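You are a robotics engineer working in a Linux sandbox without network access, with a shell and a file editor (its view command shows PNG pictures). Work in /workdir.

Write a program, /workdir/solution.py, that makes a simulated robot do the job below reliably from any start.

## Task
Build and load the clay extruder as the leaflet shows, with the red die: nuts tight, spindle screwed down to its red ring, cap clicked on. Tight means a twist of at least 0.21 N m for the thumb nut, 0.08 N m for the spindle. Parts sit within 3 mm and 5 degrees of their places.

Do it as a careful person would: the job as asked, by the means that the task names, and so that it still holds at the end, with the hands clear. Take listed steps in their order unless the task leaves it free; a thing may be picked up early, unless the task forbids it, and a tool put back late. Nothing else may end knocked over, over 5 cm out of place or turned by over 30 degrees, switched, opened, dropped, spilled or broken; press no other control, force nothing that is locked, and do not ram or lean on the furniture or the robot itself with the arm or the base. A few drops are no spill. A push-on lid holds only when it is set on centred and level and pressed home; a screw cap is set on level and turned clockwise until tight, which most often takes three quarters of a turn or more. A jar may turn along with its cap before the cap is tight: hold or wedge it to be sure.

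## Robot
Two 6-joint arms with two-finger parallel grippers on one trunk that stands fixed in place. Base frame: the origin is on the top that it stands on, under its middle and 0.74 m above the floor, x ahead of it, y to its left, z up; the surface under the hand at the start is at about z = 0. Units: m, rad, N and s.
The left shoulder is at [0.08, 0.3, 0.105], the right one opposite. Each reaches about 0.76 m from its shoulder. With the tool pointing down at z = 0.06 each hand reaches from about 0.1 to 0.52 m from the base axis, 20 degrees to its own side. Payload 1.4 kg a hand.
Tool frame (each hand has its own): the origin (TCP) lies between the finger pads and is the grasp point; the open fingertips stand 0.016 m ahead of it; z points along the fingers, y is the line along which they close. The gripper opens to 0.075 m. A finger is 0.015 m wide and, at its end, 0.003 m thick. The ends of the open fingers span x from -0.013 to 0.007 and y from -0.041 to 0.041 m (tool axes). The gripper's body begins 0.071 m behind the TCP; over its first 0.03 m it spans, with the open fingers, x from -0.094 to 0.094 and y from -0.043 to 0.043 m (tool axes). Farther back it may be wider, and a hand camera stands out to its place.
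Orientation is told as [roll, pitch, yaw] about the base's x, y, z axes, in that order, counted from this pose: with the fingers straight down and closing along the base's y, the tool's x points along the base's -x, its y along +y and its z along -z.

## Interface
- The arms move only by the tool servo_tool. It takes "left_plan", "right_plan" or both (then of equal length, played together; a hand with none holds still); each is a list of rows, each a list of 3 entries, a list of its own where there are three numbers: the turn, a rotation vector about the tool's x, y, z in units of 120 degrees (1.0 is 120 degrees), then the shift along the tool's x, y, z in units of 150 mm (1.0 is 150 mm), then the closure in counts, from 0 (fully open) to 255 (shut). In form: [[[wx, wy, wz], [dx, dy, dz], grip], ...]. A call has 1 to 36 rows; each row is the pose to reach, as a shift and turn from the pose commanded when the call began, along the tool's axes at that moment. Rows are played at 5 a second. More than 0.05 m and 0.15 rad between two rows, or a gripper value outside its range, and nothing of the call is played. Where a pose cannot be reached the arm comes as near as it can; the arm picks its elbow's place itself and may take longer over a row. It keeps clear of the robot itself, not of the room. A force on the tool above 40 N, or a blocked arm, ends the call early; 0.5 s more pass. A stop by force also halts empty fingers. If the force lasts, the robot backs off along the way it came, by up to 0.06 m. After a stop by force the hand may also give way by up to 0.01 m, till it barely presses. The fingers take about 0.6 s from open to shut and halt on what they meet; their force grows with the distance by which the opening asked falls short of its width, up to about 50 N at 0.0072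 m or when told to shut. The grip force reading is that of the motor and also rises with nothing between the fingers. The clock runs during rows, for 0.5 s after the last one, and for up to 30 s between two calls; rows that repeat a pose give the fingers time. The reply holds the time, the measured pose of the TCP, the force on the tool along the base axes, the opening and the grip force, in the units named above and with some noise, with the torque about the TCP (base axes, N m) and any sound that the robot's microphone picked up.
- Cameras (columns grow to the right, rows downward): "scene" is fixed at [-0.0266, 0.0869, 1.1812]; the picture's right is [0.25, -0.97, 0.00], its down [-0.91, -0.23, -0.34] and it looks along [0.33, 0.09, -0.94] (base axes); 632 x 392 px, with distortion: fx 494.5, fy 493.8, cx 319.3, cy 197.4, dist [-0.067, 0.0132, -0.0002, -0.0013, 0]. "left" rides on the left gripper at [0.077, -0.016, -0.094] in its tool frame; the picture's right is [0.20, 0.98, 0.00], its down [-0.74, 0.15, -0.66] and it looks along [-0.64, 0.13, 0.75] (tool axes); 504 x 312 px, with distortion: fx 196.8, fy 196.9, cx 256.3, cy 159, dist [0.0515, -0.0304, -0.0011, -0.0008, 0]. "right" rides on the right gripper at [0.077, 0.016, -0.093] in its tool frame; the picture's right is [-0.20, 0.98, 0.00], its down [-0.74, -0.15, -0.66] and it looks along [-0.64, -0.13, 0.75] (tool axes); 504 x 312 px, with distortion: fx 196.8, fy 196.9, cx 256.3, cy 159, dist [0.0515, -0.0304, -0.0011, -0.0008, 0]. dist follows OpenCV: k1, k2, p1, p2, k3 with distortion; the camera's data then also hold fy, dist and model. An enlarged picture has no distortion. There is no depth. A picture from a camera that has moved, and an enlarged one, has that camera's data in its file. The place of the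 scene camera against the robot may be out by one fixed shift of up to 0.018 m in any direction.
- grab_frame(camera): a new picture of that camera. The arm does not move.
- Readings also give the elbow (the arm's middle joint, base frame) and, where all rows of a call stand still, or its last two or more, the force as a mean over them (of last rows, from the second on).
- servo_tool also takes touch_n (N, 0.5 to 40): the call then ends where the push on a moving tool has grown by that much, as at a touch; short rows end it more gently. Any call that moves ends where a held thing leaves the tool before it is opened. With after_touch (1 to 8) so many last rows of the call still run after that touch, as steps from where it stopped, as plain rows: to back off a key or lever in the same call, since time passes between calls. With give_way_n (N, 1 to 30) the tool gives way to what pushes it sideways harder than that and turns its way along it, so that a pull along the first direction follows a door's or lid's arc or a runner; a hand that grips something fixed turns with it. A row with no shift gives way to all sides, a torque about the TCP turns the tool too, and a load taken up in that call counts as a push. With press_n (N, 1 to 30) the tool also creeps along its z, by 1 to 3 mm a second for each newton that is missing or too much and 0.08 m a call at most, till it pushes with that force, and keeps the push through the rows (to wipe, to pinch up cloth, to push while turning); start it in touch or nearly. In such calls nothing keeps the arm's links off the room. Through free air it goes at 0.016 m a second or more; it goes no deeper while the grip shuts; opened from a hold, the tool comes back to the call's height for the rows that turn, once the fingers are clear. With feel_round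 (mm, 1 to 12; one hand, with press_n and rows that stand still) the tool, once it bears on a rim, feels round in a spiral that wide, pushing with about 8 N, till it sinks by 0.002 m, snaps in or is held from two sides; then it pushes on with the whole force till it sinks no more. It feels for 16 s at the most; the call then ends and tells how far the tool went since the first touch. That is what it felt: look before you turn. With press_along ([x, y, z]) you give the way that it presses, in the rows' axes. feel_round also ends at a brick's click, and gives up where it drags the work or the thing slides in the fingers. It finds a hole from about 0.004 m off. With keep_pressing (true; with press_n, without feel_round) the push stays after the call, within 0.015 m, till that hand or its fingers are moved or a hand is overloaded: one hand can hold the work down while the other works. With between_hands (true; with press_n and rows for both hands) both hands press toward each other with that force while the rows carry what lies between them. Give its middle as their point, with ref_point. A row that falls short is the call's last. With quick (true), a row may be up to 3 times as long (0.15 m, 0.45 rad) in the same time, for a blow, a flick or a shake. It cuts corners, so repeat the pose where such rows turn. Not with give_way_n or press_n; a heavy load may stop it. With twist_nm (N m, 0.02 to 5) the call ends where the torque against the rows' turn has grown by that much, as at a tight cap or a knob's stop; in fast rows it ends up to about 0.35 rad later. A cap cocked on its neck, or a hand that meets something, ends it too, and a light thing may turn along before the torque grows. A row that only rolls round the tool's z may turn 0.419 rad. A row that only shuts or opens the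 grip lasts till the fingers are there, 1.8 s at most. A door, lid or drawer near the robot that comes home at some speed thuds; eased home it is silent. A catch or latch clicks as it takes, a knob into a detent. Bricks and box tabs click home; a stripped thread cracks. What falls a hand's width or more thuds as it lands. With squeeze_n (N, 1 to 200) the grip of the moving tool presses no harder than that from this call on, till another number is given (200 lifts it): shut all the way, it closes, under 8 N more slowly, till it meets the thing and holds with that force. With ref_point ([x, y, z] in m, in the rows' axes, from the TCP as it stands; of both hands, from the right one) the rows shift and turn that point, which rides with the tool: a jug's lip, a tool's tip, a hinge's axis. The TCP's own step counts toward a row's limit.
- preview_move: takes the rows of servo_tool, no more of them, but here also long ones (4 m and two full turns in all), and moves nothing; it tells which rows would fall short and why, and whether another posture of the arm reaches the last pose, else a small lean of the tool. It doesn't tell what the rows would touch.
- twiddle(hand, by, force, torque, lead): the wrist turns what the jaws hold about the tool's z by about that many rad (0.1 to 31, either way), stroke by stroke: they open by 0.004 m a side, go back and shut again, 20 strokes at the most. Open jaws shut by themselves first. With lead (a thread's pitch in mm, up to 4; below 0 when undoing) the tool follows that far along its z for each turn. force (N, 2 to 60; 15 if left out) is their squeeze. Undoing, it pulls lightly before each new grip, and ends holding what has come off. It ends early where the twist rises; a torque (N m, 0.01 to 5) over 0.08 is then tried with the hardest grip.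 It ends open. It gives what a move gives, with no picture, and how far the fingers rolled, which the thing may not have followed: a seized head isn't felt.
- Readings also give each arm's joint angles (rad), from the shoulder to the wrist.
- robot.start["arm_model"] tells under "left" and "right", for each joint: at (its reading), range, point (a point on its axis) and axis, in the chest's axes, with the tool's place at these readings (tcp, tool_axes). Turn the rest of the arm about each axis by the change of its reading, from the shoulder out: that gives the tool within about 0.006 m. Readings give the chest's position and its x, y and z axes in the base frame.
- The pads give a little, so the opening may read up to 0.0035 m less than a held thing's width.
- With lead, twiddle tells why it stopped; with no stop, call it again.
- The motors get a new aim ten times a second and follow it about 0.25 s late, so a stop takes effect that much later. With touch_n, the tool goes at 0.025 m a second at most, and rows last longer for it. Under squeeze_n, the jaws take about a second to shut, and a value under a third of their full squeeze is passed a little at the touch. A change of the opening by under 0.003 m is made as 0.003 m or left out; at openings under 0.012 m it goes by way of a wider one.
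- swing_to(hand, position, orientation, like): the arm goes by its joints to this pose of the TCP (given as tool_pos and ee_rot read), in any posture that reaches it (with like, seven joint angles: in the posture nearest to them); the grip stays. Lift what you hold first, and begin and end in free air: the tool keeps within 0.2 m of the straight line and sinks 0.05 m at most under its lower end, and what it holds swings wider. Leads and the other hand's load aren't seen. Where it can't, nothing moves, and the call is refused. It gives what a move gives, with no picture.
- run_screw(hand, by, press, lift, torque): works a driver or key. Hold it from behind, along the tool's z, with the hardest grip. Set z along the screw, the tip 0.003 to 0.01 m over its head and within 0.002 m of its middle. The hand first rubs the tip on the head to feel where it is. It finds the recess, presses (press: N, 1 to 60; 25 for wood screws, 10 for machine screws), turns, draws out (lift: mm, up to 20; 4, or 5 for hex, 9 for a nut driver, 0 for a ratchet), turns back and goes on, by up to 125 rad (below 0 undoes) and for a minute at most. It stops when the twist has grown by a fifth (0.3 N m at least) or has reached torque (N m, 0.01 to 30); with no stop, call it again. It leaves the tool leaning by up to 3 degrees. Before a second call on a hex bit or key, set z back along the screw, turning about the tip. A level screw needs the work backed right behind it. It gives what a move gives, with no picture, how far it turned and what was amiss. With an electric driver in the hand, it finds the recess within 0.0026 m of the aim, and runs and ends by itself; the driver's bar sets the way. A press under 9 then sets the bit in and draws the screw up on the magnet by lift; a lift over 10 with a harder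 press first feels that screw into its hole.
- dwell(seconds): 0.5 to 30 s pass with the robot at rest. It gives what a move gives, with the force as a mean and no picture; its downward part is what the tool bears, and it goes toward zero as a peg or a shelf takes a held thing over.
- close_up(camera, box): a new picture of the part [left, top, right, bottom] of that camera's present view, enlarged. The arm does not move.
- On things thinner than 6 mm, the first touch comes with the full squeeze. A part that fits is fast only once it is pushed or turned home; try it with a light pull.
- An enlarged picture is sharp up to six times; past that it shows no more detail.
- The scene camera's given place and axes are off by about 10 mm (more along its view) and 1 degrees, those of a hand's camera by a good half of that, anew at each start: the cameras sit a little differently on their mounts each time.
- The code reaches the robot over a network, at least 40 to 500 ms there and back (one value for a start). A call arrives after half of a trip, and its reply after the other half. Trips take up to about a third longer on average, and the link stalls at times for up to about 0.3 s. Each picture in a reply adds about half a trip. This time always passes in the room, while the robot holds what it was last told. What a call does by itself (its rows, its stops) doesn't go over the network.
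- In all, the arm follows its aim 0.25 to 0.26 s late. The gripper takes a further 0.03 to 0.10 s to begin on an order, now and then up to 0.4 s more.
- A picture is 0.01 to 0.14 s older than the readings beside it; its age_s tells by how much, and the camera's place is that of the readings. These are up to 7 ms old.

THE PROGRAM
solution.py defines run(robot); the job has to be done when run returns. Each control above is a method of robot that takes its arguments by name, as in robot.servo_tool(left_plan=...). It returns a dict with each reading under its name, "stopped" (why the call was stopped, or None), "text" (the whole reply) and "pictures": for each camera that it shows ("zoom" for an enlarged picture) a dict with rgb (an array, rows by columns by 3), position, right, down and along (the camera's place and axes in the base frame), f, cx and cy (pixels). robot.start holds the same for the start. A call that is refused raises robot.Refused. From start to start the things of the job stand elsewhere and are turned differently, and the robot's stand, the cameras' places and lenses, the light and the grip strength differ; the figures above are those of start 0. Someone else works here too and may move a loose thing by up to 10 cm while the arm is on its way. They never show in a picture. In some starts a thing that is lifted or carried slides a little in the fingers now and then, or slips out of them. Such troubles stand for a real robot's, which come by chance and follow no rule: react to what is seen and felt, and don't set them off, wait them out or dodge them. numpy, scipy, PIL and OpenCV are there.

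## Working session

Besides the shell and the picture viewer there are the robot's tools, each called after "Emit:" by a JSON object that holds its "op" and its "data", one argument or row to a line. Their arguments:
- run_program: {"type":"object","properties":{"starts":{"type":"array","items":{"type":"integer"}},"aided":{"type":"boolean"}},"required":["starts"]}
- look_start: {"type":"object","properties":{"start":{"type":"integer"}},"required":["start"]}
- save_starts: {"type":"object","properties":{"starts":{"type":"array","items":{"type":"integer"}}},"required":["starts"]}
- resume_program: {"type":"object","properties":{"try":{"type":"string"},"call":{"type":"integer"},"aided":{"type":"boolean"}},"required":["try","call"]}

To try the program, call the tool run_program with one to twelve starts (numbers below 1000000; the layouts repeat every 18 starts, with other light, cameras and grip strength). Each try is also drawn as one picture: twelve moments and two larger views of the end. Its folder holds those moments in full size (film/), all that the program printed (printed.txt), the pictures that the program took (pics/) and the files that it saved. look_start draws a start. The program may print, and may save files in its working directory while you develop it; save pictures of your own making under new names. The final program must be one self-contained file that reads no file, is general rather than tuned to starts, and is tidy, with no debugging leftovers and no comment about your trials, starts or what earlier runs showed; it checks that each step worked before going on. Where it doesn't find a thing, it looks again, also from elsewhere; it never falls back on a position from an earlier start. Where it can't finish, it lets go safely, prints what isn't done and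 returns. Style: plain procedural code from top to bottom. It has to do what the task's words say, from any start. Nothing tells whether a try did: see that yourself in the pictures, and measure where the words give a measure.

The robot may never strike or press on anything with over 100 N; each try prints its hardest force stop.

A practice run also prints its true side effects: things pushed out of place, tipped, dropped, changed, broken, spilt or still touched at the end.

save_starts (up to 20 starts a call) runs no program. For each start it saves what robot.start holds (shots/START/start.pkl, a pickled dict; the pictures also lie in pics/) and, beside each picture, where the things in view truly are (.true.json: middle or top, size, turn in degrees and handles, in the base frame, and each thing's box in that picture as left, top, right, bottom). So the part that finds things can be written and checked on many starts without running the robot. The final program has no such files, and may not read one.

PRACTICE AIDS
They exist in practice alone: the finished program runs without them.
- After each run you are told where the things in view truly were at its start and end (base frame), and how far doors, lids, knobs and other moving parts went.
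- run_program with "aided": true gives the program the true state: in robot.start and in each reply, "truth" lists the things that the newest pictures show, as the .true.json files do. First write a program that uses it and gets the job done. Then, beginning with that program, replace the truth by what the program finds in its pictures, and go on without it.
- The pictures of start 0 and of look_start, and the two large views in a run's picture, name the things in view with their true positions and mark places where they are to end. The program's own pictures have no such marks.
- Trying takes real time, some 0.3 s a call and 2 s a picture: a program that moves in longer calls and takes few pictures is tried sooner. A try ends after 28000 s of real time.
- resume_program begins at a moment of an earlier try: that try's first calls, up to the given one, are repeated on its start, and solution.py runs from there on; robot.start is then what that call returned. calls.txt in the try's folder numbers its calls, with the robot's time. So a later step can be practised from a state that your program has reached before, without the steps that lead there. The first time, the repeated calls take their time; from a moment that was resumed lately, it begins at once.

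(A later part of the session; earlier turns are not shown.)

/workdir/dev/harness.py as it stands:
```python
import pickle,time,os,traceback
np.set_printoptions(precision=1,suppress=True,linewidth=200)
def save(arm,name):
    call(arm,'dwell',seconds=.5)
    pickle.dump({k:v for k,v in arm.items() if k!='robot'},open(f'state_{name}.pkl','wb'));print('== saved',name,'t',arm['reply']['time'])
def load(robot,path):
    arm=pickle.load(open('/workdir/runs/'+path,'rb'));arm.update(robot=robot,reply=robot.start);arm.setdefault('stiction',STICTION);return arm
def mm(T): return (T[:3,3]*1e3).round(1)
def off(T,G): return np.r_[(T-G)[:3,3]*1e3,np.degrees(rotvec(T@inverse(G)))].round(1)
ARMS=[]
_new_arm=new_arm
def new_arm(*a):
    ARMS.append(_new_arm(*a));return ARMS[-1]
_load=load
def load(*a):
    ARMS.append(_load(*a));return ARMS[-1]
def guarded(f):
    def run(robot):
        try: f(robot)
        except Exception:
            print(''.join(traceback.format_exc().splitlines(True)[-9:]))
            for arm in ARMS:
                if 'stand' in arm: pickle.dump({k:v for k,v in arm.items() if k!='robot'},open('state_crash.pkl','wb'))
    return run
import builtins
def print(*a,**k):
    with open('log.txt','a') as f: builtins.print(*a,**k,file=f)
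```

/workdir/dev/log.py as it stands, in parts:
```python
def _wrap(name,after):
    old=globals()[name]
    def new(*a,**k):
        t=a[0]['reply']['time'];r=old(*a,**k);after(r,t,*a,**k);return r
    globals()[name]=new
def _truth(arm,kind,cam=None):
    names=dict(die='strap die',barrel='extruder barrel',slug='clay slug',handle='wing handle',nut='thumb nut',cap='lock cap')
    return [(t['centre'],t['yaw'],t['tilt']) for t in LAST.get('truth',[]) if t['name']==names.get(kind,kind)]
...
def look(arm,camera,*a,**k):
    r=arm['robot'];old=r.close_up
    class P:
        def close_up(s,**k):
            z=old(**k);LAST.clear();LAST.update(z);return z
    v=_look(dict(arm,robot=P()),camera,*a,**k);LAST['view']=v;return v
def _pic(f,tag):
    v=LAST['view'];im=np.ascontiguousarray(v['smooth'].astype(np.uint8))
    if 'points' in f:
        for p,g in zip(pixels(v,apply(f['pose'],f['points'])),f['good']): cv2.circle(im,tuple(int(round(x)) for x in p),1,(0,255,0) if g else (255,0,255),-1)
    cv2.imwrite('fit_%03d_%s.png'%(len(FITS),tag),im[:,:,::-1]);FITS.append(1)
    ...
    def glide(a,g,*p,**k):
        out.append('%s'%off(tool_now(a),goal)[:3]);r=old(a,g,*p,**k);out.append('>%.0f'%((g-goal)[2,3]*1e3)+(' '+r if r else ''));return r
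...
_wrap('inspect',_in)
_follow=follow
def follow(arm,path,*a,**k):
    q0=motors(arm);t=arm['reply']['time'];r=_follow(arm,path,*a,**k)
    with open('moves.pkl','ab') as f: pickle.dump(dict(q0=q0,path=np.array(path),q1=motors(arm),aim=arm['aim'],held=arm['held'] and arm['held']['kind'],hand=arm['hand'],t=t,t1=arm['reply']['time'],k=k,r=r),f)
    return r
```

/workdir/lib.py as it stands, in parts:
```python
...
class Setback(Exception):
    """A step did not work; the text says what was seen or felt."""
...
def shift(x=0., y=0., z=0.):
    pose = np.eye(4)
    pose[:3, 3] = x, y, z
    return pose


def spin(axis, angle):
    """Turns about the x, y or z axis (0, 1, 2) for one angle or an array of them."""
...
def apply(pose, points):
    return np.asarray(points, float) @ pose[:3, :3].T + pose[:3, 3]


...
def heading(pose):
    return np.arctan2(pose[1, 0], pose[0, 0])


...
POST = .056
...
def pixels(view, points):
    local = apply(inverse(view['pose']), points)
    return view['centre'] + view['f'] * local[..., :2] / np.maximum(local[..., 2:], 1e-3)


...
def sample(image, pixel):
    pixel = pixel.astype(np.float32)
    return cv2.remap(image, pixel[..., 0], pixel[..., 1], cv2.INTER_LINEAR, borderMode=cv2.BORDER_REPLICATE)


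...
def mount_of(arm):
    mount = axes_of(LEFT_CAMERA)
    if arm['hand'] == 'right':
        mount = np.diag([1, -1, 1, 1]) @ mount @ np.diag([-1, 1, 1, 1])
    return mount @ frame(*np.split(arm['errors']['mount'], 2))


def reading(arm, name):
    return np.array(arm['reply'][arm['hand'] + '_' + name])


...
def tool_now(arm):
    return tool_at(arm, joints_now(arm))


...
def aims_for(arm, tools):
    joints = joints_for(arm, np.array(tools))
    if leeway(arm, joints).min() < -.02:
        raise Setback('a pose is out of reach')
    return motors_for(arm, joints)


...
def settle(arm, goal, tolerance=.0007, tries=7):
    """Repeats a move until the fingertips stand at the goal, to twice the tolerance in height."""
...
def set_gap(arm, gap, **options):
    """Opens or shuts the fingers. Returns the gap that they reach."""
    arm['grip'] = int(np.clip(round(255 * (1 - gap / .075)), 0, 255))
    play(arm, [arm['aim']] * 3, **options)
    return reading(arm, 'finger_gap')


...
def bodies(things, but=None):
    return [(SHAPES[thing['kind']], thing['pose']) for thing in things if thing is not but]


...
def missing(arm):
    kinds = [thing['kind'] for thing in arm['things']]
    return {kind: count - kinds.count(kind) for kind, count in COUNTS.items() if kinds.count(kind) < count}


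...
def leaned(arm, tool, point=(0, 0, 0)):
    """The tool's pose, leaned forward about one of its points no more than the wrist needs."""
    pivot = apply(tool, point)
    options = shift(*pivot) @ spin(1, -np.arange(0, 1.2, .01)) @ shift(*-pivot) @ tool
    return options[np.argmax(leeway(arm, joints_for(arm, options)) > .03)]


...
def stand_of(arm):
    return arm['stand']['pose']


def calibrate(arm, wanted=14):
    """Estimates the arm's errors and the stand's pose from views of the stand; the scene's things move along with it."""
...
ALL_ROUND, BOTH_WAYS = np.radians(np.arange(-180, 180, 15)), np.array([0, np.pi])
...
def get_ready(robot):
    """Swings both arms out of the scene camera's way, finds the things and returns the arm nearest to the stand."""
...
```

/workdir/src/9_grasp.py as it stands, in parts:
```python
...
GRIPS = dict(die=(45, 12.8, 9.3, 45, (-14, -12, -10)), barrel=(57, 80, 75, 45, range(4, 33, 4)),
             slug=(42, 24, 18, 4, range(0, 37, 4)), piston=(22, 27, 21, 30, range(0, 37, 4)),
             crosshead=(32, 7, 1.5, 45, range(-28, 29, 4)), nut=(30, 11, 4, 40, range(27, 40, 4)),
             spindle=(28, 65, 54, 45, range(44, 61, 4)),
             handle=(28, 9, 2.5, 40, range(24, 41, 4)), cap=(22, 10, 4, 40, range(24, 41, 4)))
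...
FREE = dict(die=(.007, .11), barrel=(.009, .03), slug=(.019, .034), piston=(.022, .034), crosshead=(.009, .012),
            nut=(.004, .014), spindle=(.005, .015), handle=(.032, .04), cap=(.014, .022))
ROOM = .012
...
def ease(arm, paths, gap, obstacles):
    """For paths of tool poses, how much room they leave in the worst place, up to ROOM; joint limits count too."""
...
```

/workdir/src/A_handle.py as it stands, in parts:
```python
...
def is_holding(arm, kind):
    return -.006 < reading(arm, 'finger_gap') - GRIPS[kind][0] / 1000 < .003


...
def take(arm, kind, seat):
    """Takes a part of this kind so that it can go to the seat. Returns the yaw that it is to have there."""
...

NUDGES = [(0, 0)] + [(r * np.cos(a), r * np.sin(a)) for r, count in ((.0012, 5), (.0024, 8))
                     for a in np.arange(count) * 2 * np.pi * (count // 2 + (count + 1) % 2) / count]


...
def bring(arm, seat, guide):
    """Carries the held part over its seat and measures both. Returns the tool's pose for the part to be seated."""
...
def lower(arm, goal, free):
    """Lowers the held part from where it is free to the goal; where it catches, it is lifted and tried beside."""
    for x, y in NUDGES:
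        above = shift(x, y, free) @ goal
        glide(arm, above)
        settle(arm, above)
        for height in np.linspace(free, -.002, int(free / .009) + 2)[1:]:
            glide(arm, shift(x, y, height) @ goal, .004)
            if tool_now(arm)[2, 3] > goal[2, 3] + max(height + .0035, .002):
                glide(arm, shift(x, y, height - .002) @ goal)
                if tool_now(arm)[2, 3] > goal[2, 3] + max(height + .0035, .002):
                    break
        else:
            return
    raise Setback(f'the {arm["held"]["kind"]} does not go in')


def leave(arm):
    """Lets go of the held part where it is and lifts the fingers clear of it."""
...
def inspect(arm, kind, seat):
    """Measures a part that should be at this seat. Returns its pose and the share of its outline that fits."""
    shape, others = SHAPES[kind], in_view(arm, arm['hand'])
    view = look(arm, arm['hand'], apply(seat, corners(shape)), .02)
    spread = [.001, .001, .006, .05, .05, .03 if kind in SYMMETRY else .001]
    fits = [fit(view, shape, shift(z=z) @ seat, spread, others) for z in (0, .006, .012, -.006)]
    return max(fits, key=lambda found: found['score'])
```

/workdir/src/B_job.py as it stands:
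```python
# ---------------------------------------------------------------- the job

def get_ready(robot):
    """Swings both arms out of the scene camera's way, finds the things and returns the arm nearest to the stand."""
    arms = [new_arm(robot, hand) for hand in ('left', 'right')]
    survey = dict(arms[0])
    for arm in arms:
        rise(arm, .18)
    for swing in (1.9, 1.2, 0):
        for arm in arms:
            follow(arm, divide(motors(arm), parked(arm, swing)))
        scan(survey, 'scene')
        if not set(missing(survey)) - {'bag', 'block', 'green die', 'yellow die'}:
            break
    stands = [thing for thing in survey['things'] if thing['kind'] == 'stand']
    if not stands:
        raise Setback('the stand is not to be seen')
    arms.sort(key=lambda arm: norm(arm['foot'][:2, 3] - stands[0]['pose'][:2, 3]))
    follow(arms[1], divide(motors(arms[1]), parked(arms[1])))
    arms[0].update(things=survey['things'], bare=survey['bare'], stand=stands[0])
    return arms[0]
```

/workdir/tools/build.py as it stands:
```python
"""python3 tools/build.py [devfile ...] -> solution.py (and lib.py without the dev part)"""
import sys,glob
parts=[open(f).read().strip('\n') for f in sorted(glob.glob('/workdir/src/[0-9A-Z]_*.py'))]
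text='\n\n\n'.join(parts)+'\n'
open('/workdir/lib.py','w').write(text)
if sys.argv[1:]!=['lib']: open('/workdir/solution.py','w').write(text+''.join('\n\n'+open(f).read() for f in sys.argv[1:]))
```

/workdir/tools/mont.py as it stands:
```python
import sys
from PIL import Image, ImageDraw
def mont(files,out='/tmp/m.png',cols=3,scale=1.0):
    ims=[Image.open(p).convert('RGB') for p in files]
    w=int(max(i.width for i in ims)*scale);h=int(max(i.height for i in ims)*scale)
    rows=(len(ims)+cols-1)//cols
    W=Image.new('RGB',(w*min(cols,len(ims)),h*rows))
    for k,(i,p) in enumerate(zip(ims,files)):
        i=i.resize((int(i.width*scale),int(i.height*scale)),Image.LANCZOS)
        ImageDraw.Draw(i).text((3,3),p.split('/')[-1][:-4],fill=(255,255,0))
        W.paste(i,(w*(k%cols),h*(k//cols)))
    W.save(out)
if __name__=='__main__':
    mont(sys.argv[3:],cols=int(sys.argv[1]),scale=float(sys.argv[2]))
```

```bash
cd /workdir && python3 - <<'E'
import sys; sys.path.insert(0,'tools'); from sub import sub
sub('src/A_handle.py','''NUDGES = [(0, 0)] + [(r * np.cos(a), r * np.sin(a)) for r, count in ((.0012, 5), (.0024, 8))
                     for a in np.arange(count) * 2 * np.pi * (count // 2 + (count + 1) % 2) / count]
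''','''# Where a part is tried round its measured place: along the camera's line of sight, where the measure is weakest, and across it.
NUDGES = sorted(((along, across) for along in np.arange(-3, 4) * .0015 for across in np.arange(-2, 3) * .0012),
                key=lambda nudge: np.hypot(nudge[0] / 2.2, nudge[1]))[:19]
''')
sub('src/A_handle.py','''    for x, y in NUDGES:
        above''','''    sight = (goal @ arm['held']['pose'] - goal @ mount_of(arm))[:3, 3]
    for nudge in NUDGES:
        x, y = spin(2, np.arctan2(sight[1], sight[0]))[:2, :2] @ nudge
        above''')
sub('src/9_grasp.py',"nut=(.004, .014), spindle=(.005, .015)","nut=(.011, .022), spindle=(.007, .018)")
sub('src/A_handle.py',"""    seat_dummy""","""""") if 0 else None
open('src/B_screw.py','w').write('''# ---------------------------------------------------------------- screwing

# pitch (m), the twist that ends the running down and the twist for tightening (N m)
THREADS = dict(nut=(.00125, .15, .38), spindle=(.003, .12, .16))


def stroke_yaws(arm, axis, grip):
    """The widest clear run of yaws through which the hand can turn the held part on this axis, clockwise."""
    yaws = np.radians(np.arange(120, -121, -4))
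    tools = axis @ spin(2, yaws) @ grip
    gap = GRIPS[arm['held']['kind']][0] / 1000 + .012
    clear = ease(arm, np.stack([shift(z=z) @ tools for z in (.01, -.012)], 1), gap, bodies(arm['things'])) > 0
    run = max(np.split(np.arange(len(yaws)), np.flatnonzero(~clear)), key=len)
    if len(run) < 12:
        raise Setback('there is no room to turn the hand')
    return yaws[run[clear[run]]]


def stroke(arm, axis, yaws, twist):
    """Turns the held part down its thread. Returns the axis at the new height and whether the twist ended the stroke."""
    pitch, grip = THREADS[arm['held']['kind']][0], inverse(arm['held']['pose'])
    tools = [shift(z=pitch * (yaw - yaws[0]) / 2 / np.pi) @ axis @ spin(2, yaw) @ grip for yaw in yaws]
    stopped = follow(arm, aims_for(arm, tools), push=1, twist_nm=twist)
    reached = heading(tool_now(arm) @ arm['held']['pose'])
    return shift(z=pitch * (reached - yaws[0]) / 2 / np.pi) @ axis, bool(stopped)


def regrip(arm, axis, yaw, squeeze):
    """Opens the fingers, turns the hand about the axis to this yaw and grips again."""
    held, arm['held'] = arm['held'], None
    grip = inverse(held['pose'])
    set_gap(arm, GRIPS[held['kind']][0] / 1000 + .012)
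    follow(arm, aims_for(arm, axis @ spin(2, np.linspace(heading(tool_now(arm) @ held['pose']), yaw, 16)) @ grip))
    settle(arm, axis @ spin(2, yaw) @ grip, .0015)
    set_gap(arm, 0, squeeze_n=squeeze)
    arm['held'] = held
    if not is_holding(arm, held['kind']):
        raise Setback(f'the {held["kind"]} is not on its thread')
''')
import os; os.rename('src/B_job.py','src/C_job.py')
E
cat > dev/t2.py <<'E'
def run(robot):
    arm=load(robot,'029_start7/state_crosshead.pkl');S=stand_of(arm);arm['things'][-1]['pose'][2,3]=.167;head=arm['things'][-1]
    def show(tag,kind,axis):
        r=arm['reply'];look(arm,arm['hand'],[axis[:3,3]],.03);print(' ',tag,off(tool_now(arm)@arm['held']['pose'],axis),'z %.1f'%(axis[2,3]*1e3),reading(arm,'finger_gap')*1e3,[t for t in _truth(arm,kind) if t[0][2]>.1])
    for y in (POST,-POST):
        axis=shift(*apply(S,[0,y,.190]));take(arm,'nut',axis)
        Y=stroke_yaws(arm,axis,inverse(arm['held']['pose']));print(np.degrees(Y[[0,-1]]))
        goal=bring(arm,axis@spin(2,Y[0]),head);lower(arm,goal,FREE['nut'][0]);show('on','nut',axis)
        axis[2,3]=.188
        for k in range(24):
            axis,st=stroke(arm,axis,Y,.15)
            if k%4==0 or st: show(k,'nut',axis)
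            if st: break
            regrip(arm,axis,Y[0],20)
        mid=Y.mean()
        for k in range(2):
            regrip(arm,axis,mid+.3,45);axis,st=stroke(arm,axis,np.linspace(mid+.3,mid-.3,31),.38);show(('tight',st),'nut',axis)
        leave(arm);P=shift(*apply(S,[0,y,.181]));inspect(arm,'nut',P);arm['things'].append(dict(kind='nut',pose=P,seated=True))
    save(arm,'nuts')
    axis=shift(*apply(S,[0,0,.179]));take(arm,'spindle',axis);save(arm,'took_spindle')
run=guarded(run)
E
python3 tools/build.py dev/harness.py dev/log.py dev/t2.py
```

```text
(no output)
```

Emit:
{"op": "resume_program", "data": {
  "try": "029_start7",
  "call": 394,
  "aided": true
}}

```text
start 7: the program ran to its end; ended at 1356 s after 216 calls; force stops 0; side effects: extruder spindle is still touched; picture: runs/036_start7/film.png
truly, at the start (base frame, m): strap die middle [0.232, 0.298, 0.008], turned -24.0 degrees; extruder barrel middle [0.149, 0.429, 0.043], turned 46.0 degrees; clay slug middle [0.473, 0.282, 0.015], turned -59.0 degrees; clay slug middle [0.362, 0.603, 0.015], turned -4.0 degrees; piston middle [0.463, 0.561, 0.018], turned 74.0 degrees; crosshead middle [0.158, 0.078, 0.007], turned -6.0 degrees; wing handle middle [0.207, 0.179, 0.009], turned -36.0 degrees; thumb nut middle [0.464, 0.361, 0.008], turned 102.0 degrees; thumb nut middle [0.311, 0.169, 0.008], turned 78.0 degrees; spindle middle [0.524, 0.174, 0.013], turned 5.0 degrees; lock cap middle [0.274, 0.073, 0.009], turned 115.0 degrees; long ware board middle [0.48, -0.2, 0.006], turned -88.0 degrees; star die middle [0.255, 0.43, 0.008], turned -70.0 degrees; spindle block middle [0.425, 0.1, 0.017], turned -90.0 degrees; leaflet middle [0.636, 0.525, 0.133], turned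 -89.0 degrees; coil die middle [0.265, 0.61, 0.008], turned -70.0 degrees
truly, at the end (base frame, m): strap die middle [0.36, 0.3, 0.06], turned 87.0 degrees; extruder barrel middle [0.361, 0.3, 0.105], turned -44.0 degrees; piston middle [0.36, 0.3, 0.146], turned 44.0 degrees; crosshead middle [0.36, 0.3, 0.174], turned 90.0 degrees; wing handle middle [0.207, 0.179, 0.009], turned -36.0 degrees; thumb nut middle [0.36, 0.356, 0.189], turned -161.0 degrees; thumb nut middle [0.36, 0.244, 0.196], turned 3.0 degrees; spindle middle [0.116, 0.46, 0.036], turned -102.0 degrees; lock cap middle [0.274, 0.073, 0.009], turned 115.0 degrees; star die middle [0.255, 0.43, 0.008], turned -70.0 degrees; coil die middle [0.265, 0.61, 0.008], turned -70.0 degrees
```

```bash
cd /workdir && d=$(ls -d runs/* | tail -1); echo $d; cut -c1-420 $d/log.txt; tail -1 $d/calls.txt | cut -c1-100
```

```text
runs/036_start7
  held 704 nut gap 28.4 fit 0.80/112 [ 0.5  0.1 10.9] lean 28.1 side -0.2 [([0.463, 0.361, 0.028], 103.0, 1)]
  grasp 678 nut True lean 27 [451.2 360.3  -2.5] gap 28.4
[ 76. -52.]
  held 713 nut gap 28.4 fit 0.91/127 [ 0.5  0.  11. ] lean 28.2 side 0.2 [([0.36, 0.355, 0.228], -136.0, 5)]
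  held 715 nut gap 28.4 fit 0.91/127 [ 0.5  0.1 11. ] lean 28.1 side 0.2 [([0.362, 0.356, 0.215], -136.0, 2)]
  guide crosshead [ 0.2  0.7 -1.6] 0.89/209
  lower [-0.   0.1 11.7] >5 [-0.   0.3  4.3] >-2 [-0.6  0.5 -1.7  0.   0.2  0. ] [ 2.8 -0.3  3.1]
  on [-0.4  1.2 -3.3  0.2  0.2 76. ] z 190.0 28.0 [([0.36, 0.356, 0.196], -135.0, 0)]
  0 [ -0.7  -0.1  -1.4  -0.1   0.4 -52.4] z 187.6 27.2 [([0.36, 0.356, 0.196], 104.0, 0)]
  4 [ -0.1  -0.5  -0.3  -0.1   0.2 -51.4] z 185.8 28.8 [([0.36, 0.356, 0.194], -59.0, 0)]
  8 [ -0.2  -0.3  -0.4  -0.1   0.1 -51.7] z 184.0 27.599999999999998 [([0.36, 0.356, 0.193], 153.0, 0)]
  12 [ -0.6  -0.3   0.1  -0.3  -0.1 -52. ] z 182.2 29.2 [([0.36, 0.356, 0.191], -2.0, 0)]
  16 [ -0.1  -0.9   0.7  -0.7   0.4 -41.3] z 180.5 28.0 [([0.36, 0.356, 0.189], -148.0, 0)]
  ('tight', False) [ 3.5  0.3 -0.7 -0.5 -1.1 -2.5] z 180.4 26.8 [([0.36, 0.356, 0.189], -159.0, 0)]
  ('tight', False) [ 2.7  0.7  0.1 -0.3 -1.1 -3.5] z 180.3 26.8 [([0.36, 0.356, 0.189], -161.0, 0)]
  inspect nut [ 0.5  0.6 -2.4 -0.2  1.   0. ] 0.94/102 [([0.36, 0.356, 0.189], -161.0, 0), ([0.311, 0.169, 0.008], 78.0, 0)]
  not seen handle kept
  held 1191 nut gap 27.2 fit 0.85/97 [-0.4  0.   9.9] lean 28.3 side 0.5 [([0.36, 0.356, 0.189], -161.0, 0)]
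  grasp 1168 nut True lean 27 [300.8 168.6  -2.5] gap 27.2
[ 52. -76.]
  held 1197 nut gap 27.2 fit 0.93/106 [-0.3  0.   9.8] lean 28.1 side 0.5 [([0.36, 0.356, 0.189], -161.0, 0)]
  held 1199 nut gap 27.2 fit 0.95/109 [-0.2  0.   9.7] lean 28.2 side 0.4 [([0.36, 0.356, 0.189], -161.0, 0)]
  guide crosshead [-0.6  0.7 -0.8] 0.74/49
  lower [0.1 0.2 9. ] >5 [ 0.8 -0.2  2.5] >-2 [ 0.4  0.1 -2.5  0.1  0.1 -0. ] [ 0.1 -0.7 -0.4]
  on [-0.3  0.8 -3.2  0.1  0.1 52. ] z 190.0 27.2 [([0.36, 0.356, 0.189], -161.0, 0), ([0.36, 0.244, 0.197], 163.0, 0)]
  0 [  0.   -0.6  -1.4  -0.2   0.5 -37.2] z 187.7 27.2 [([0.36, 0.356, 0.189], -161.0, 0), ([0.36, 0.244, 0.196], 74.0, 0)]
  ('tight', False) [ -0.   -1.2  -0.9  -0.    0.1 -29.5] z 187.6 27.2 [([0.36, 0.356, 0.189], -161.0, 0), ([0.36, 0.244, 0.196], 38.0, 0)]
  ('tight', False) [ -1.   -0.6   0.5  -0.2   0.  -28.7] z 187.5 28.0 [([0.36, 0.356, 0.189], -161.0, 0), ([0.36, 0.244, 0.196], 3.0, 0)]
  inspect nut [ 0.6 -1.   4.7  0.7  0.8  0. ] 0.96/105 [([0.36, 0.356, 0.189], -161.0, 0), ([0.36, 0.244, 0.196], 3.0, 0)]
== saved nuts t 1270.5
  not seen block kept
  held 1305 spindle gap 27.2 fit 0.48/68 [-3.1  0.3 10.1] lean -76.7 side -0.5 [([0.524, 0.173, 0.04], -42.0, 82)]
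  grasp 1275 spindle True lean -76 [558.1 178.8   4.4] gap 27.2
  laid [ 87.9 471.6  20.5]
  held 1353 spindle gap 27.2 fit 0.68/114 [-2.   0.5  8.7] lean 46.5 side -0.1 [([0.116, 0.46, 0.036], -102.0, 82)]
  grasp 1330 spindle True lean 44 [145.1 437.2   4.2] gap 27.2
== saved took_spindle t 1355.7
610 1355.7 s dwell
```

```bash
cd /workdir && cut -c1-250 runs/035_start7/log.txt; grep -n "twist" runs/036_start7/calls.txt | tail -12 | cut -c1-200; grep -c . runs/036_start7/calls.txt; sed -n 470,476p runs/036_start7/calls.txt | cut -c1-200
```

```text
    stopped in row 21 (left hand): the torque grew by the amount asked; the commanded pose is now the measured one [-0.09, -0.09, 0.05] [-1.0, -0.2, 0.3] ['stopped', 'text', 'time', 'stopped in row 21 (left hand)', 'truth', 'pictures'] 
0.2 [-1.2 -1.4 -0.4 -0.7  0.7  2.3] [-8.  2. -1.] 26.8 [([0.36, 0.356, 0.189], -156.0, 0)]
    stopped in row 21 (left hand): the torque grew by the amount asked; the commanded pose is now the measured one [-0.01, -0.03, 0.04] [-0.4, -0.3, -0.2] ['stopped', 'text', 'time', 'stopped in row 21 (left hand)', 'truth', 'pictures'] 
0.3 [-0.1 -1.2 -0.3 -0.8  0.5  1.6] [-1.  4.  6.] 26.8 [([0.36, 0.356, 0.189], -157.0, 0)]
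    stopped in row 24 (left hand): the torque grew by the amount asked; the commanded pose is now the measured one [-0.02, -0.07, 0.05] [-0.1, 0.1, 0.1] ['stopped', 'text', 'time', 'stopped in row 24 (left hand)', 'truth', 'pictures'] 
0.4 [-0.  -1.  -0.1 -1.1  0.6 -1.3] [-2. -1.  3.] 26.8 [([0.36, 0.356, 0.189], -159.0, 0)]
    stopped in row 27 (left hand): the torque grew by the amount asked; the commanded pose is now the measured one [-0.13, 0.17, 0.04] [0.1, 0.9, 0.1] ['stopped', 'text', 'time', 'stopped in row 27 (left hand)', 'truth', 'pictures'] 
0.5 [-0.2 -1.5 -0.6 -1.1  0.4 -3.6] [-9.  6.  3.] 26.8 [([0.36, 0.356, 0.189], -161.0, 0)]
    None [-0.36, 0.1, 0.36] [0.1, -1.2, -1.0] ['stopped', 'text', 'time', 'truth', 'pictures'] 
0.7 [ 0.1 -1.5  0.  -1.3  0.  -8.4] [-36.  10.  36.] 26.8 [([0.36, 0.356, 0.189], -165.0, 0)]
    None [-0.18, 0.03, 0.3] [0.4, -1.5, -0.5] ['stopped', 'text', 'time', 'truth', 'pictures'] 
0.9 [ 0.4 -1.7  0.3 -0.9 -0.1 -9.3] [-18.   3.  30.] 26.8 [([0.36, 0.356, 0.189], -166.0, 0)]
610
470 973.2 s servo_tool
471 975.2 s servo_tool
472 977.5 s servo_tool
473 989.1 s servo_tool
474 990.8 s servo_tool
475 998.6 s servo_tool
476 1001.2 s servo_tool
```

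```bash
cd /workdir && ls runs/036_start7/*.png | head -40; python3 tools/mont.py 4 0.6 runs/036_start7/fit_00[2-4]*.png runs/036_start7/fit_00[7-9]*.png runs/036_start7/fit_01[01]*.png
```

```text
runs/036_start7/film.png
runs/036_start7/fit_000_nut.png
runs/036_start7/fit_001_nut.png
runs/036_start7/fit_002_nut.png
runs/036_start7/fit_003_guide.png
runs/036_start7/fit_004_in_nut.png
runs/036_start7/fit_005_nut.png
runs/036_start7/fit_006_nut.png
runs/036_start7/fit_007_nut.png
runs/036_start7/fit_008_guide.png
runs/036_start7/fit_009_in_nut.png
runs/036_start7/fit_010_spindle.png
runs/036_start7/fit_011_spindle.png
```

View /tmp/m.png

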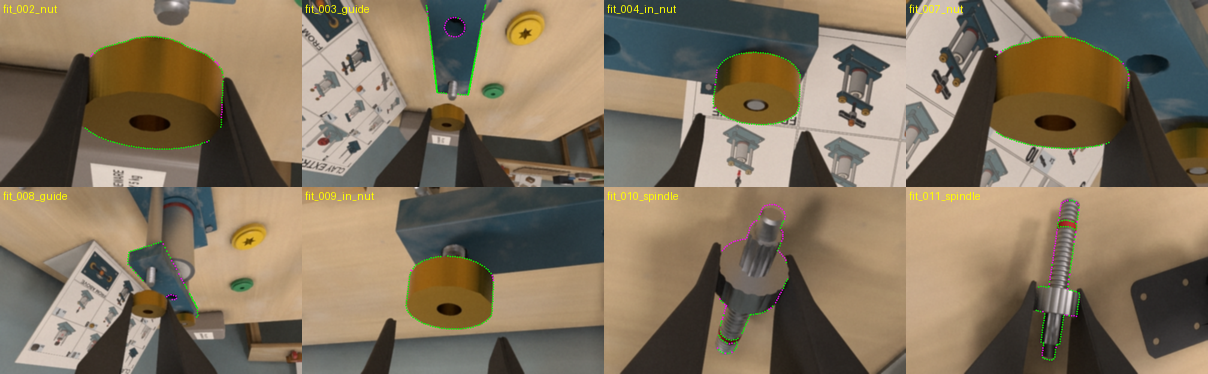

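```bash
cd /workdir
cat > dev/t2.py <<'E'
def run(robot):
    arm=load(robot,'036_start7/state_took_spindle.pkl');S=stand_of(arm);head=[t for t in arm['things'] if t['kind']=='crosshead'][0]
    def show(tag,kind,axis):
        r=arm['reply'];look(arm,arm['hand'],[axis[:3,3]+[0,0,.02]],.04);_pic({},'s');print(' ',tag,off(tool_now(arm)@arm['held']['pose'],axis),'z %.1f'%(axis[2,3]*1e3),reading(arm,'finger_gap')*1e3,[t for t in _truth(arm,kind) if t[0][2]>.1],_truth(arm,'piston'))
    axis=shift(*apply(S,[0,0,.179]))
    Y=stroke_yaws(arm,axis,inverse(arm['held']['pose']));print(np.degrees(Y[[0,-1]]))
    goal=bring(arm,axis@spin(2,Y[0]),head);show('over','spindle',axis);save(arm,'over');lower(arm,goal,FREE['spindle'][0]);show('on','spindle',axis)
    for z in (-.004,-.007,-.01):
        glide(arm,shift(z=z)@goal);show(z,'spindle',axis)
    axis[2,3]=(tool_now(arm)@arm['held']['pose'])[2,3];arm['axis']=axis;save(arm,'in')
    for k in range(24):
        axis,st=stroke(arm,axis,Y,.25)
        if k%3==0 or st: show((k,st),'spindle',axis)
        if st: break
        regrip(arm,axis,Y[0],20)
    arm['axis']=axis;save(arm,'down')
run=guarded(run)
E
python3 tools/build.py dev/harness.py dev/log.py dev/t2.py
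```

```text
(no output)
```

Emit:
{"op": "resume_program", "data": {
  "try": "036_start7",
  "call": 610,
  "aided": true
}}

```text
start 7: the program ran to its end; ended at 1364 s after 2 calls; force stops 0; side effects: none; picture: runs/037_start7/film.png
truly, at the start (base frame, m): strap die middle [0.232, 0.298, 0.008], turned -24.0 degrees; extruder barrel middle [0.149, 0.429, 0.043], turned 46.0 degrees; clay slug middle [0.473, 0.282, 0.015], turned -59.0 degrees; clay slug middle [0.362, 0.603, 0.015], turned -4.0 degrees; piston middle [0.463, 0.561, 0.018], turned 74.0 degrees; crosshead middle [0.158, 0.078, 0.007], turned -6.0 degrees; wing handle middle [0.207, 0.179, 0.009], turned -36.0 degrees; thumb nut middle [0.464, 0.361, 0.008], turned 102.0 degrees; thumb nut middle [0.311, 0.169, 0.008], turned 78.0 degrees; spindle middle [0.524, 0.174, 0.013], turned 5.0 degrees; lock cap middle [0.274, 0.073, 0.009], turned 115.0 degrees; long ware board middle [0.48, -0.2, 0.006], turned -88.0 degrees; star die middle [0.255, 0.43, 0.008], turned -70.0 degrees; spindle block middle [0.425, 0.1, 0.017], turned -90.0 degrees; leaflet middle [0.636, 0.525, 0.133], turned -89.0 degrees; coil die middle [0.265, 0.61, 0.008], turned -70.0 degrees
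truly, at the end (base frame, m): strap die middle [0.36, 0.3, 0.06], turned 87.0 degrees; extruder barrel middle [0.361, 0.3, 0.105], turned -44.0 degrees; piston middle [0.36, 0.3, 0.146], turned 44.0 degrees; crosshead middle [0.36, 0.3, 0.174], turned 89.0 degrees; wing handle middle [0.207, 0.179, 0.009], turned -36.0 degrees; thumb nut middle [0.36, 0.356, 0.189], turned 171.0 degrees; thumb nut middle [0.674, 0.277, 0.014], turned -162.0 degrees; spindle middle [0.528, 0.158, 0.013], turned -72.0 degrees; lock cap middle [0.274, 0.073, 0.009], turned 115.0 degrees; star die middle [0.255, 0.43, 0.008], turned -70.0 degrees; coil die middle [0.265, 0.61, 0.008], turned -70.0 degrees
```

```bash
cd /workdir && d=$(ls -d runs/* | tail -1); echo $d; cut -c1-420 $d/log.txt; tail -1 $d/calls.txt | cut -c1-100; python3 tools/mont.py 5 0.5 $d/fit_*.png
```

```text
runs/037_start7
[ 56. -56.]
         ~^^^^^^^
  File "solution.py", line 1465, in run
    goal=bring(arm,axis@spin(2,Y[0]),head);show('over','spindle',axis);save(arm,'over');lower(arm,goal,FREE['spindle'][0]);show('on','spindle',axis)
  File "solution.py", line 1274, in bring
    travel(arm, joints_for(arm, leaned(arm, shift(z=FREE[kind][1]) @ seat @ inverse(arm['held']['pose']))))
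    ~~~~~~^^^^^^^^^^^^^^^^^^^^^^^^^^^^^^^^^^^^^^^^^^^^^^^^^^^^^^^^^^^^^^^^^^^^^^^^^^^^^^^^^^^^^^^^^^^^^^^^^
  File "solution.py", line 868, in travel
    raise Setback(f'the arm was stopped on its way ({stopped})')
<run_path>.Setback: the arm was stopped on its way (out of reach)

612 1363.8 s swing_toTraceback (most recent call last):
  File "/workdir/tools/mont.py", line 14, in <module>
    mont(sys.argv[3:],cols=int(sys.argv[1]),scale=float(sys.argv[2]))
    ~~~~^^^^^^^^^^^^^^^^^^^^^^^^^^^^^^^^^^^^^^^^^^^^^^^^^^^^^^^^^^^^^
  File "/workdir/tools/mont.py", line 4, in mont
    ims=[Image.open(p).convert('RGB') for p in files]
         ~~~~~~~~~~^^^
    fp = builtins.open(filename, "rb")
FileNotFoundError: [Errno 2] No such file or directory: 'runs/037_start7/fit_*.png'
```

View /tmp/m.png

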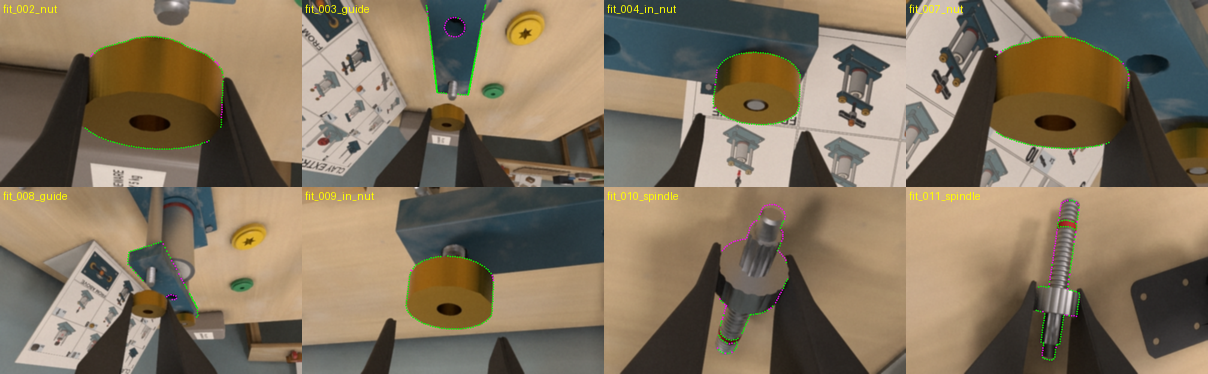

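View /workdir/runs/037_start7/film.png

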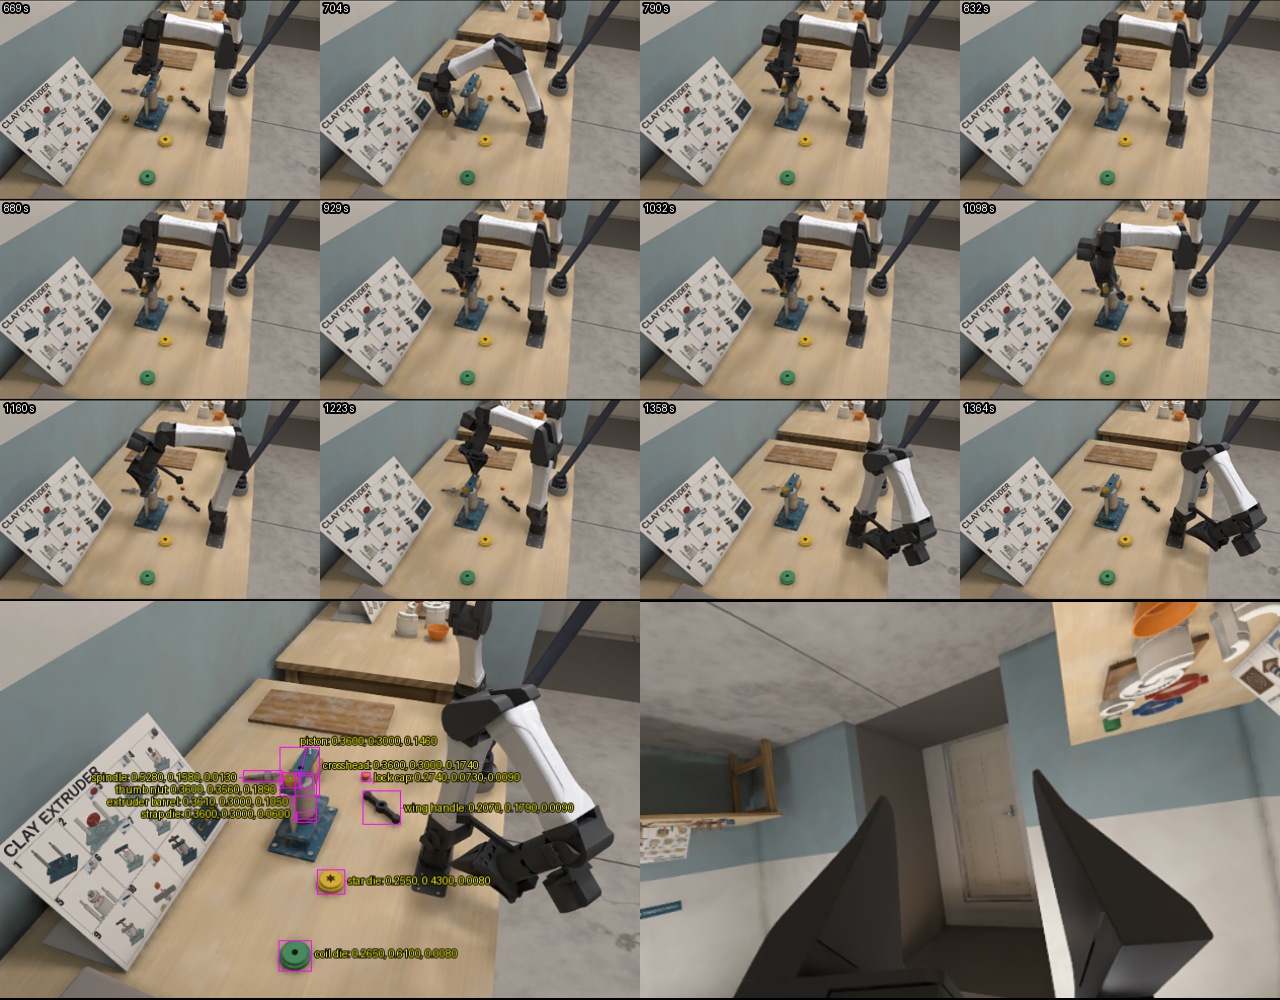

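```bash
cd /workdir && diff <(cut -c1-80 runs/036_start7/calls.txt) <(cut -c1-80 runs/037_start7/calls.txt) | head -20; cat runs/037_start7/printed.txt | head; sed -n 392,400p runs/037_start7/calls.txt;  sed -n 392,400p runs/036_start7/calls.txt
```

```text
423,461c423,461
< 423 734.4 s servo_tool
< 424 735.0 s close_up
< 425 737.0 s servo_tool
< 426 744.7 s servo_tool
< 427 747.3 s servo_tool
< 428 758.7 s servo_tool
< 429 760.5 s servo_tool
< 430 768.3 s servo_tool
< 431 770.9 s servo_tool
< 432 779.6 s servo_tool
< 433 781.4 s servo_tool
< 434 789.3 s servo_tool
< 435 791.8 s servo_tool
< 436 800.1 s servo_tool
< 437 801.9 s servo_tool
< 438 809.7 s servo_tool
< 439 812.5 s servo_tool
< 440 820.8 s servo_tool
< 441 821.4 s close_up
392 668.7 s servo_tool
393 669.2 s close_up
394 671.2 s dwell
395 675.9 s servo_tool
396 677.7 s servo_tool
397 678.1 s close_up
398 679.0 s close_up
399 680.2 s close_up
400 681.1 s close_up
392 668.7 s servo_tool
393 669.2 s close_up
394 671.2 s dwell
395 675.9 s servo_tool
396 677.7 s servo_tool
397 678.1 s close_up
398 679.0 s close_up
399 680.2 s close_up
400 681.1 s close_up
```

```bash
cd /workdir; python3 tools/mont.py 3 0.7 runs/032_start1/fit_*_in_*.png; grep inspect runs/032_start1/log.txt runs/032_start1/printed.txt 2>/dev/null | cut -c1-150
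```

```text
runs/032_start1/log.txt:  inspect die [-0.6 -0.4 -0.  -0.2  0.1  0. ] 0.98/136 [([0.36, -0.199, 0.06], 92.0, 0)]
runs/032_start1/log.txt:  inspect barrel [ 0.4  1.  -1.8  0.3  0.6 -0. ] 0.82/129 [([0.361, -0.199, 0.105], 31.0, 0)]
runs/032_start1/log.txt:  inspect slug [ 0.  0.  0.  0.  0. -0.] 0.00/0 [([0.479, -0.2, 0.015], -93.0, 0), ([0.361, -0.197, 0.083], 83.0, 0)]
runs/032_start1/log.txt:  inspect slug [ 0.  0.  0.  0.  0. -0.] 0.00/0 [([0.363, -0.2, 0.113], -138.0, 0), ([0.359, -0.197, 0.083], 85.0, 0)]
runs/032_start1/log.txt:  inspect piston [-0.5  0.2  9.2  0.3  0.9 -0. ] 0.10/4 [([0.361, -0.2, 0.146], -122.0, 0)]
runs/032_start1/log.txt:  inspect crosshead [ 1.7  0.4 -3.5  1.7 -2.3  0.8] 0.74/86 [([0.36, -0.2, 0.174], -90.0, 0)]
```

View /tmp/m.png

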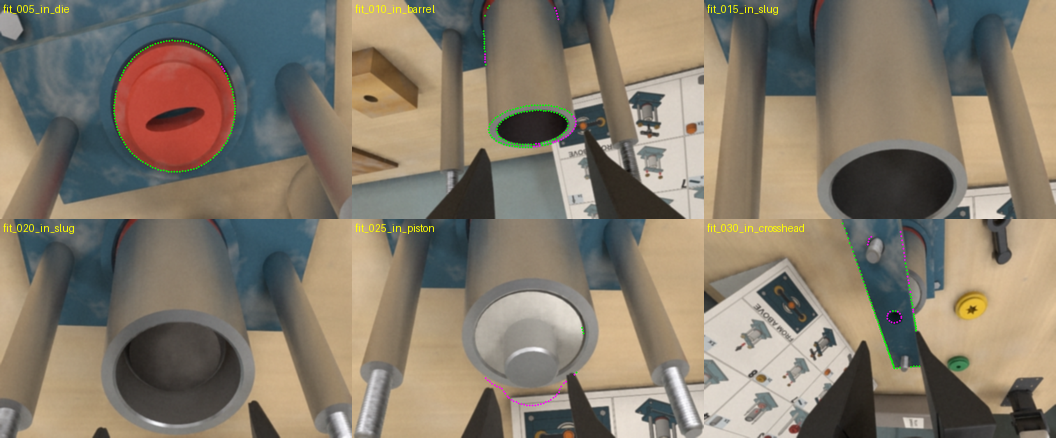

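```bash
cd /workdir && python3 - <<'E'
import sys; sys.path.insert(0,'tools'); from sub import sub
s=open('src/B_screw.py').read()
a=s.index('# pitch (m)');b=s.index('def stroke_yaws')
s=s[:a]+'''THREADS = dict(nut=(.00125, .35, 45), spindle=(.003, .25, 30))  # pitch (m), the twist that ends a stroke (N m), squeeze (N)


'''+s[b:]
a=s.index('def stroke(');
s=s[:a]+'''def stroke(arm, axis, yaws):
    """Turns the held part down its thread. Returns the angle turned and whether the twist ended the stroke."""
    pitch, twist, _ = THREADS[arm['held']['kind']]
    tools = np.array([shift(z=pitch * (yaw - yaws[0]) / 2 / np.pi) @ axis @ spin(2, yaw) for yaw in yaws]) @ inverse(arm['held']['pose'])
    stopped = follow(arm, aims_for(arm, tools), push=1, twist_nm=twist)
    return yaws[0] - heading(tool_now(arm) @ arm['held']['pose']), 'torque' in (stopped or '')


def regrip(arm, axis, yaw):
    """Opens the fingers, turns the hand about the axis to this yaw and grips again."""
    held, arm['held'] = arm['held'], None
    kind, grip = held['kind'], inverse(held['pose'])
    set_gap(arm, GRIPS[kind][0] / 1000 + .012)
    follow(arm, aims_for(arm, axis @ spin(2, np.linspace(heading(tool_now(arm) @ held['pose']), yaw, 16)) @ grip))
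    settle(arm, axis @ spin(2, yaw) @ grip, .0015)
    set_gap(arm, 0, squeeze_n=THREADS[kind][2])
    arm['held'] = held
    if not is_holding(arm, kind):
        raise Setback(f'the {kind} is not on its thread')


def screw_down(arm, axis, yaws, depth):
    """Screws the held part down from the axis by about this depth, until two strokes in a row end early by their twist."""
    kind, end, stops = arm['held']['kind'], axis[2, 3] - depth, 0
    lead = THREADS[kind][0] / 2 / np.pi
    for _ in range(int(1.6 * depth / lead / np.ptp(yaws)) + 4):
        turned, stopped = stroke(arm, axis, yaws)
        axis = shift(z=max(-lead * turned, end - axis[2, 3])) @ axis
        stops = stops + 1 if stopped and (turned < 1.1 or not stops) else 0
        if stops == 2:
            return
        regrip(arm, axis, yaws[0])
    raise Setback(f'the {kind} does not get tight')
'''
open('src/B_screw.py','w').write(s)
open('src/C_job.py','a').write('''

def confirm(arm, kind, seat, tolerance=.005):
    """Checks by sight that a part is at its seat, and lists it there."""
    found = inspect(arm, kind, seat)
    if found['score'] < .55 or abs(found['pose'][2, 3] - seat[2, 3]) > tolerance or found['pose'][2, 2] < np.cos(.09):
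        raise Setback(f'the {kind} is not seen at its seat')
    arm['things'].append(dict(kind=kind, pose=seat, seated=True))


def seated(arm, kind):
    return [thing for thing in arm['things'] if thing.get('seated') and thing['kind'] == kind]


def insert(arm, kind, height):
    """Takes a part and lowers it along the stand's middle to this height. Returns the tool's pose there."""
    seat = stand_of(arm) @ shift(z=height)
    goal = bring(arm, seat @ spin(2, take(arm, kind, seat)), arm['stand'])
    lower(arm, goal, FREE[kind][0])
    return goal


def seat_die(arm):
    insert(arm, 'die', .052)
    leave(arm)
    confirm(arm, 'die', stand_of(arm) @ shift(z=.052))


def seat_barrel(arm):
    insert(arm, 'barrel', .062)
    leave(arm)
    confirm(arm, 'barrel', stand_of(arm) @ shift(z=.062))


def bore_lightness(arm):
    """How light the barrel's mouth looks against its rim."""
    rings = [apply(stand_of(arm), [(r * np.cos(a), r * np.sin(a), .147) for a in ALL_ROUND]) for r in (.019, .026)]
    view = look(arm, arm['hand'], rings[1], .01)
    bore, rim = np.median(sample(view['smooth'], pixels(view, np.array(rings))).mean(-1), 1)
    return bore / rim


def load_slug(arm):
    insert(arm, 'slug', .131)
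    leave(arm)
    if bore_lightness(arm) > .9:
        raise Setback('the slug has not gone down the barrel')
    arm['things'].append(dict(kind='slug', pose=stand_of(arm) @ shift(z=.068 + .03 * len(seated(arm, 'slug'))), seated=True))


def seat_piston(arm):
    insert(arm, 'piston', .128)
    leave(arm)
    if bore_lightness(arm) < .9:
        raise Setback('the piston is not level with the mouth of the barrel')
    arm['things'].append(dict(kind='piston', pose=stand_of(arm) @ shift(z=.128), seated=True))


def seat_crosshead(arm):
    """The wrist cannot hold it level that high, so it is started on the studs with a lean and slides down when let go."""
    stand = stand_of(arm)
    yaw = take(arm, 'crosshead', stand @ shift(z=.19) @ spin(1, -.22 * np.sign(stand[0, 0])) @ spin(2, np.pi / 2))
    held = arm['held']['pose']
    tool = leaned(arm, stand @ shift(z=.199) @ spin(2, np.pi / 2 + yaw) @ inverse(held), held[:3, 3])
    lower(arm, bring(arm, shift(z=-FREE['crosshead'][0]) @ tool @ held, arm['stand']), FREE['crosshead'][0])
    leave(arm)
    confirm(arm, 'crosshead', stand @ shift(z=.167) @ spin(2, np.pi / 2), .008)


def screw_in(arm, kind, place, start, end):
    """Takes a part, sets it on its thread at the start height over this place on the stand and screws it tight."""
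    axis = shift(*apply(stand_of(arm), [*place, start]))
    take(arm, kind, axis)
    yaws = stroke_yaws(arm, axis, inverse(arm['held']['pose']))
    goal = bring(arm, axis @ spin(2, yaws[0]), seated(arm, 'crosshead')[0])
    lower(arm, goal, FREE[kind][0])
    axis[2, 3] = (goal @ arm['held']['pose'])[2, 3] - .001
    screw_down(arm, axis, yaws, start - .001 - end)
    leave(arm)
    confirm(arm, kind, shift(*apply(stand_of(arm), [*place, end])), .004)


def fasten_nut(arm):
    screw_in(arm, 'nut', (0, -POST if seated(arm, 'nut') else POST), .189, .181)
''')
sub('dev/log.py',"_follow=follow","""_wrap('bore_lightness',lambda r,t,arm:print('  bore %.2f'%r))
_wrap('stroke',lambda r,t,arm,axis,yaws:print('%.0f%s'%(np.degrees(r[0]),'!' if r[1] else ''),end=' '))
_follow=follow""")
E
cat > dev/t1.py <<'E'
def run(robot):
    arm=get_ready(robot);print('missing',missing(arm));calibrate(arm);save(arm,'cal')
    for f in (seat_die,seat_barrel,load_slug,load_slug,seat_piston,seat_crosshead): f(arm)
    save(arm,'crosshead')
    fasten_nut(arm);fasten_nut(arm);save(arm,'nuts')
    S=stand_of(arm);head=seated(arm,'crosshead')[0]
    def show(tag,kind,axis):
        r=arm['reply'];look(arm,arm['hand'],[axis[:3,3]+[0,0,.02]],.04);_pic({},'s');print(' ',tag,off(tool_now(arm)@arm['held']['pose'],axis),'z %.1f'%(axis[2,3]*1e3),reading(arm,'finger_gap')*1e3,[t for t in _truth(arm,kind) if t[0][2]>.1],_truth(arm,'piston'))
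    axis=shift(*apply(S,[0,0,.179]));take(arm,'spindle',axis)
    Y=stroke_yaws(arm,axis,inverse(arm['held']['pose']));print(np.degrees(Y[[0,-1]]))
    goal=bring(arm,axis@spin(2,Y[0]),head);show('over','spindle',axis);save(arm,'over');lower(arm,goal,FREE['spindle'][0]);show('on','spindle',axis)
    for z in (-.004,-.007,-.01):
        glide(arm,shift(z=z)@goal);show(z,'spindle',axis)
    axis[2,3]=(tool_now(arm)@arm['held']['pose'])[2,3];arm['axis']=axis;save(arm,'in')
    for k in range(24):
        t,st=stroke(arm,axis,Y);axis[2,3]-=t*.003/2/np.pi
        if k%3==0 or st: show((k,st),'spindle',axis)
        if st: break
        regrip(arm,axis,Y[0])
    arm['axis']=axis;save(arm,'down')
run=guarded(run)
E
python3 tools/build.py dev/harness.py dev/log.py dev/t1.py
```

```text
(no output)
```

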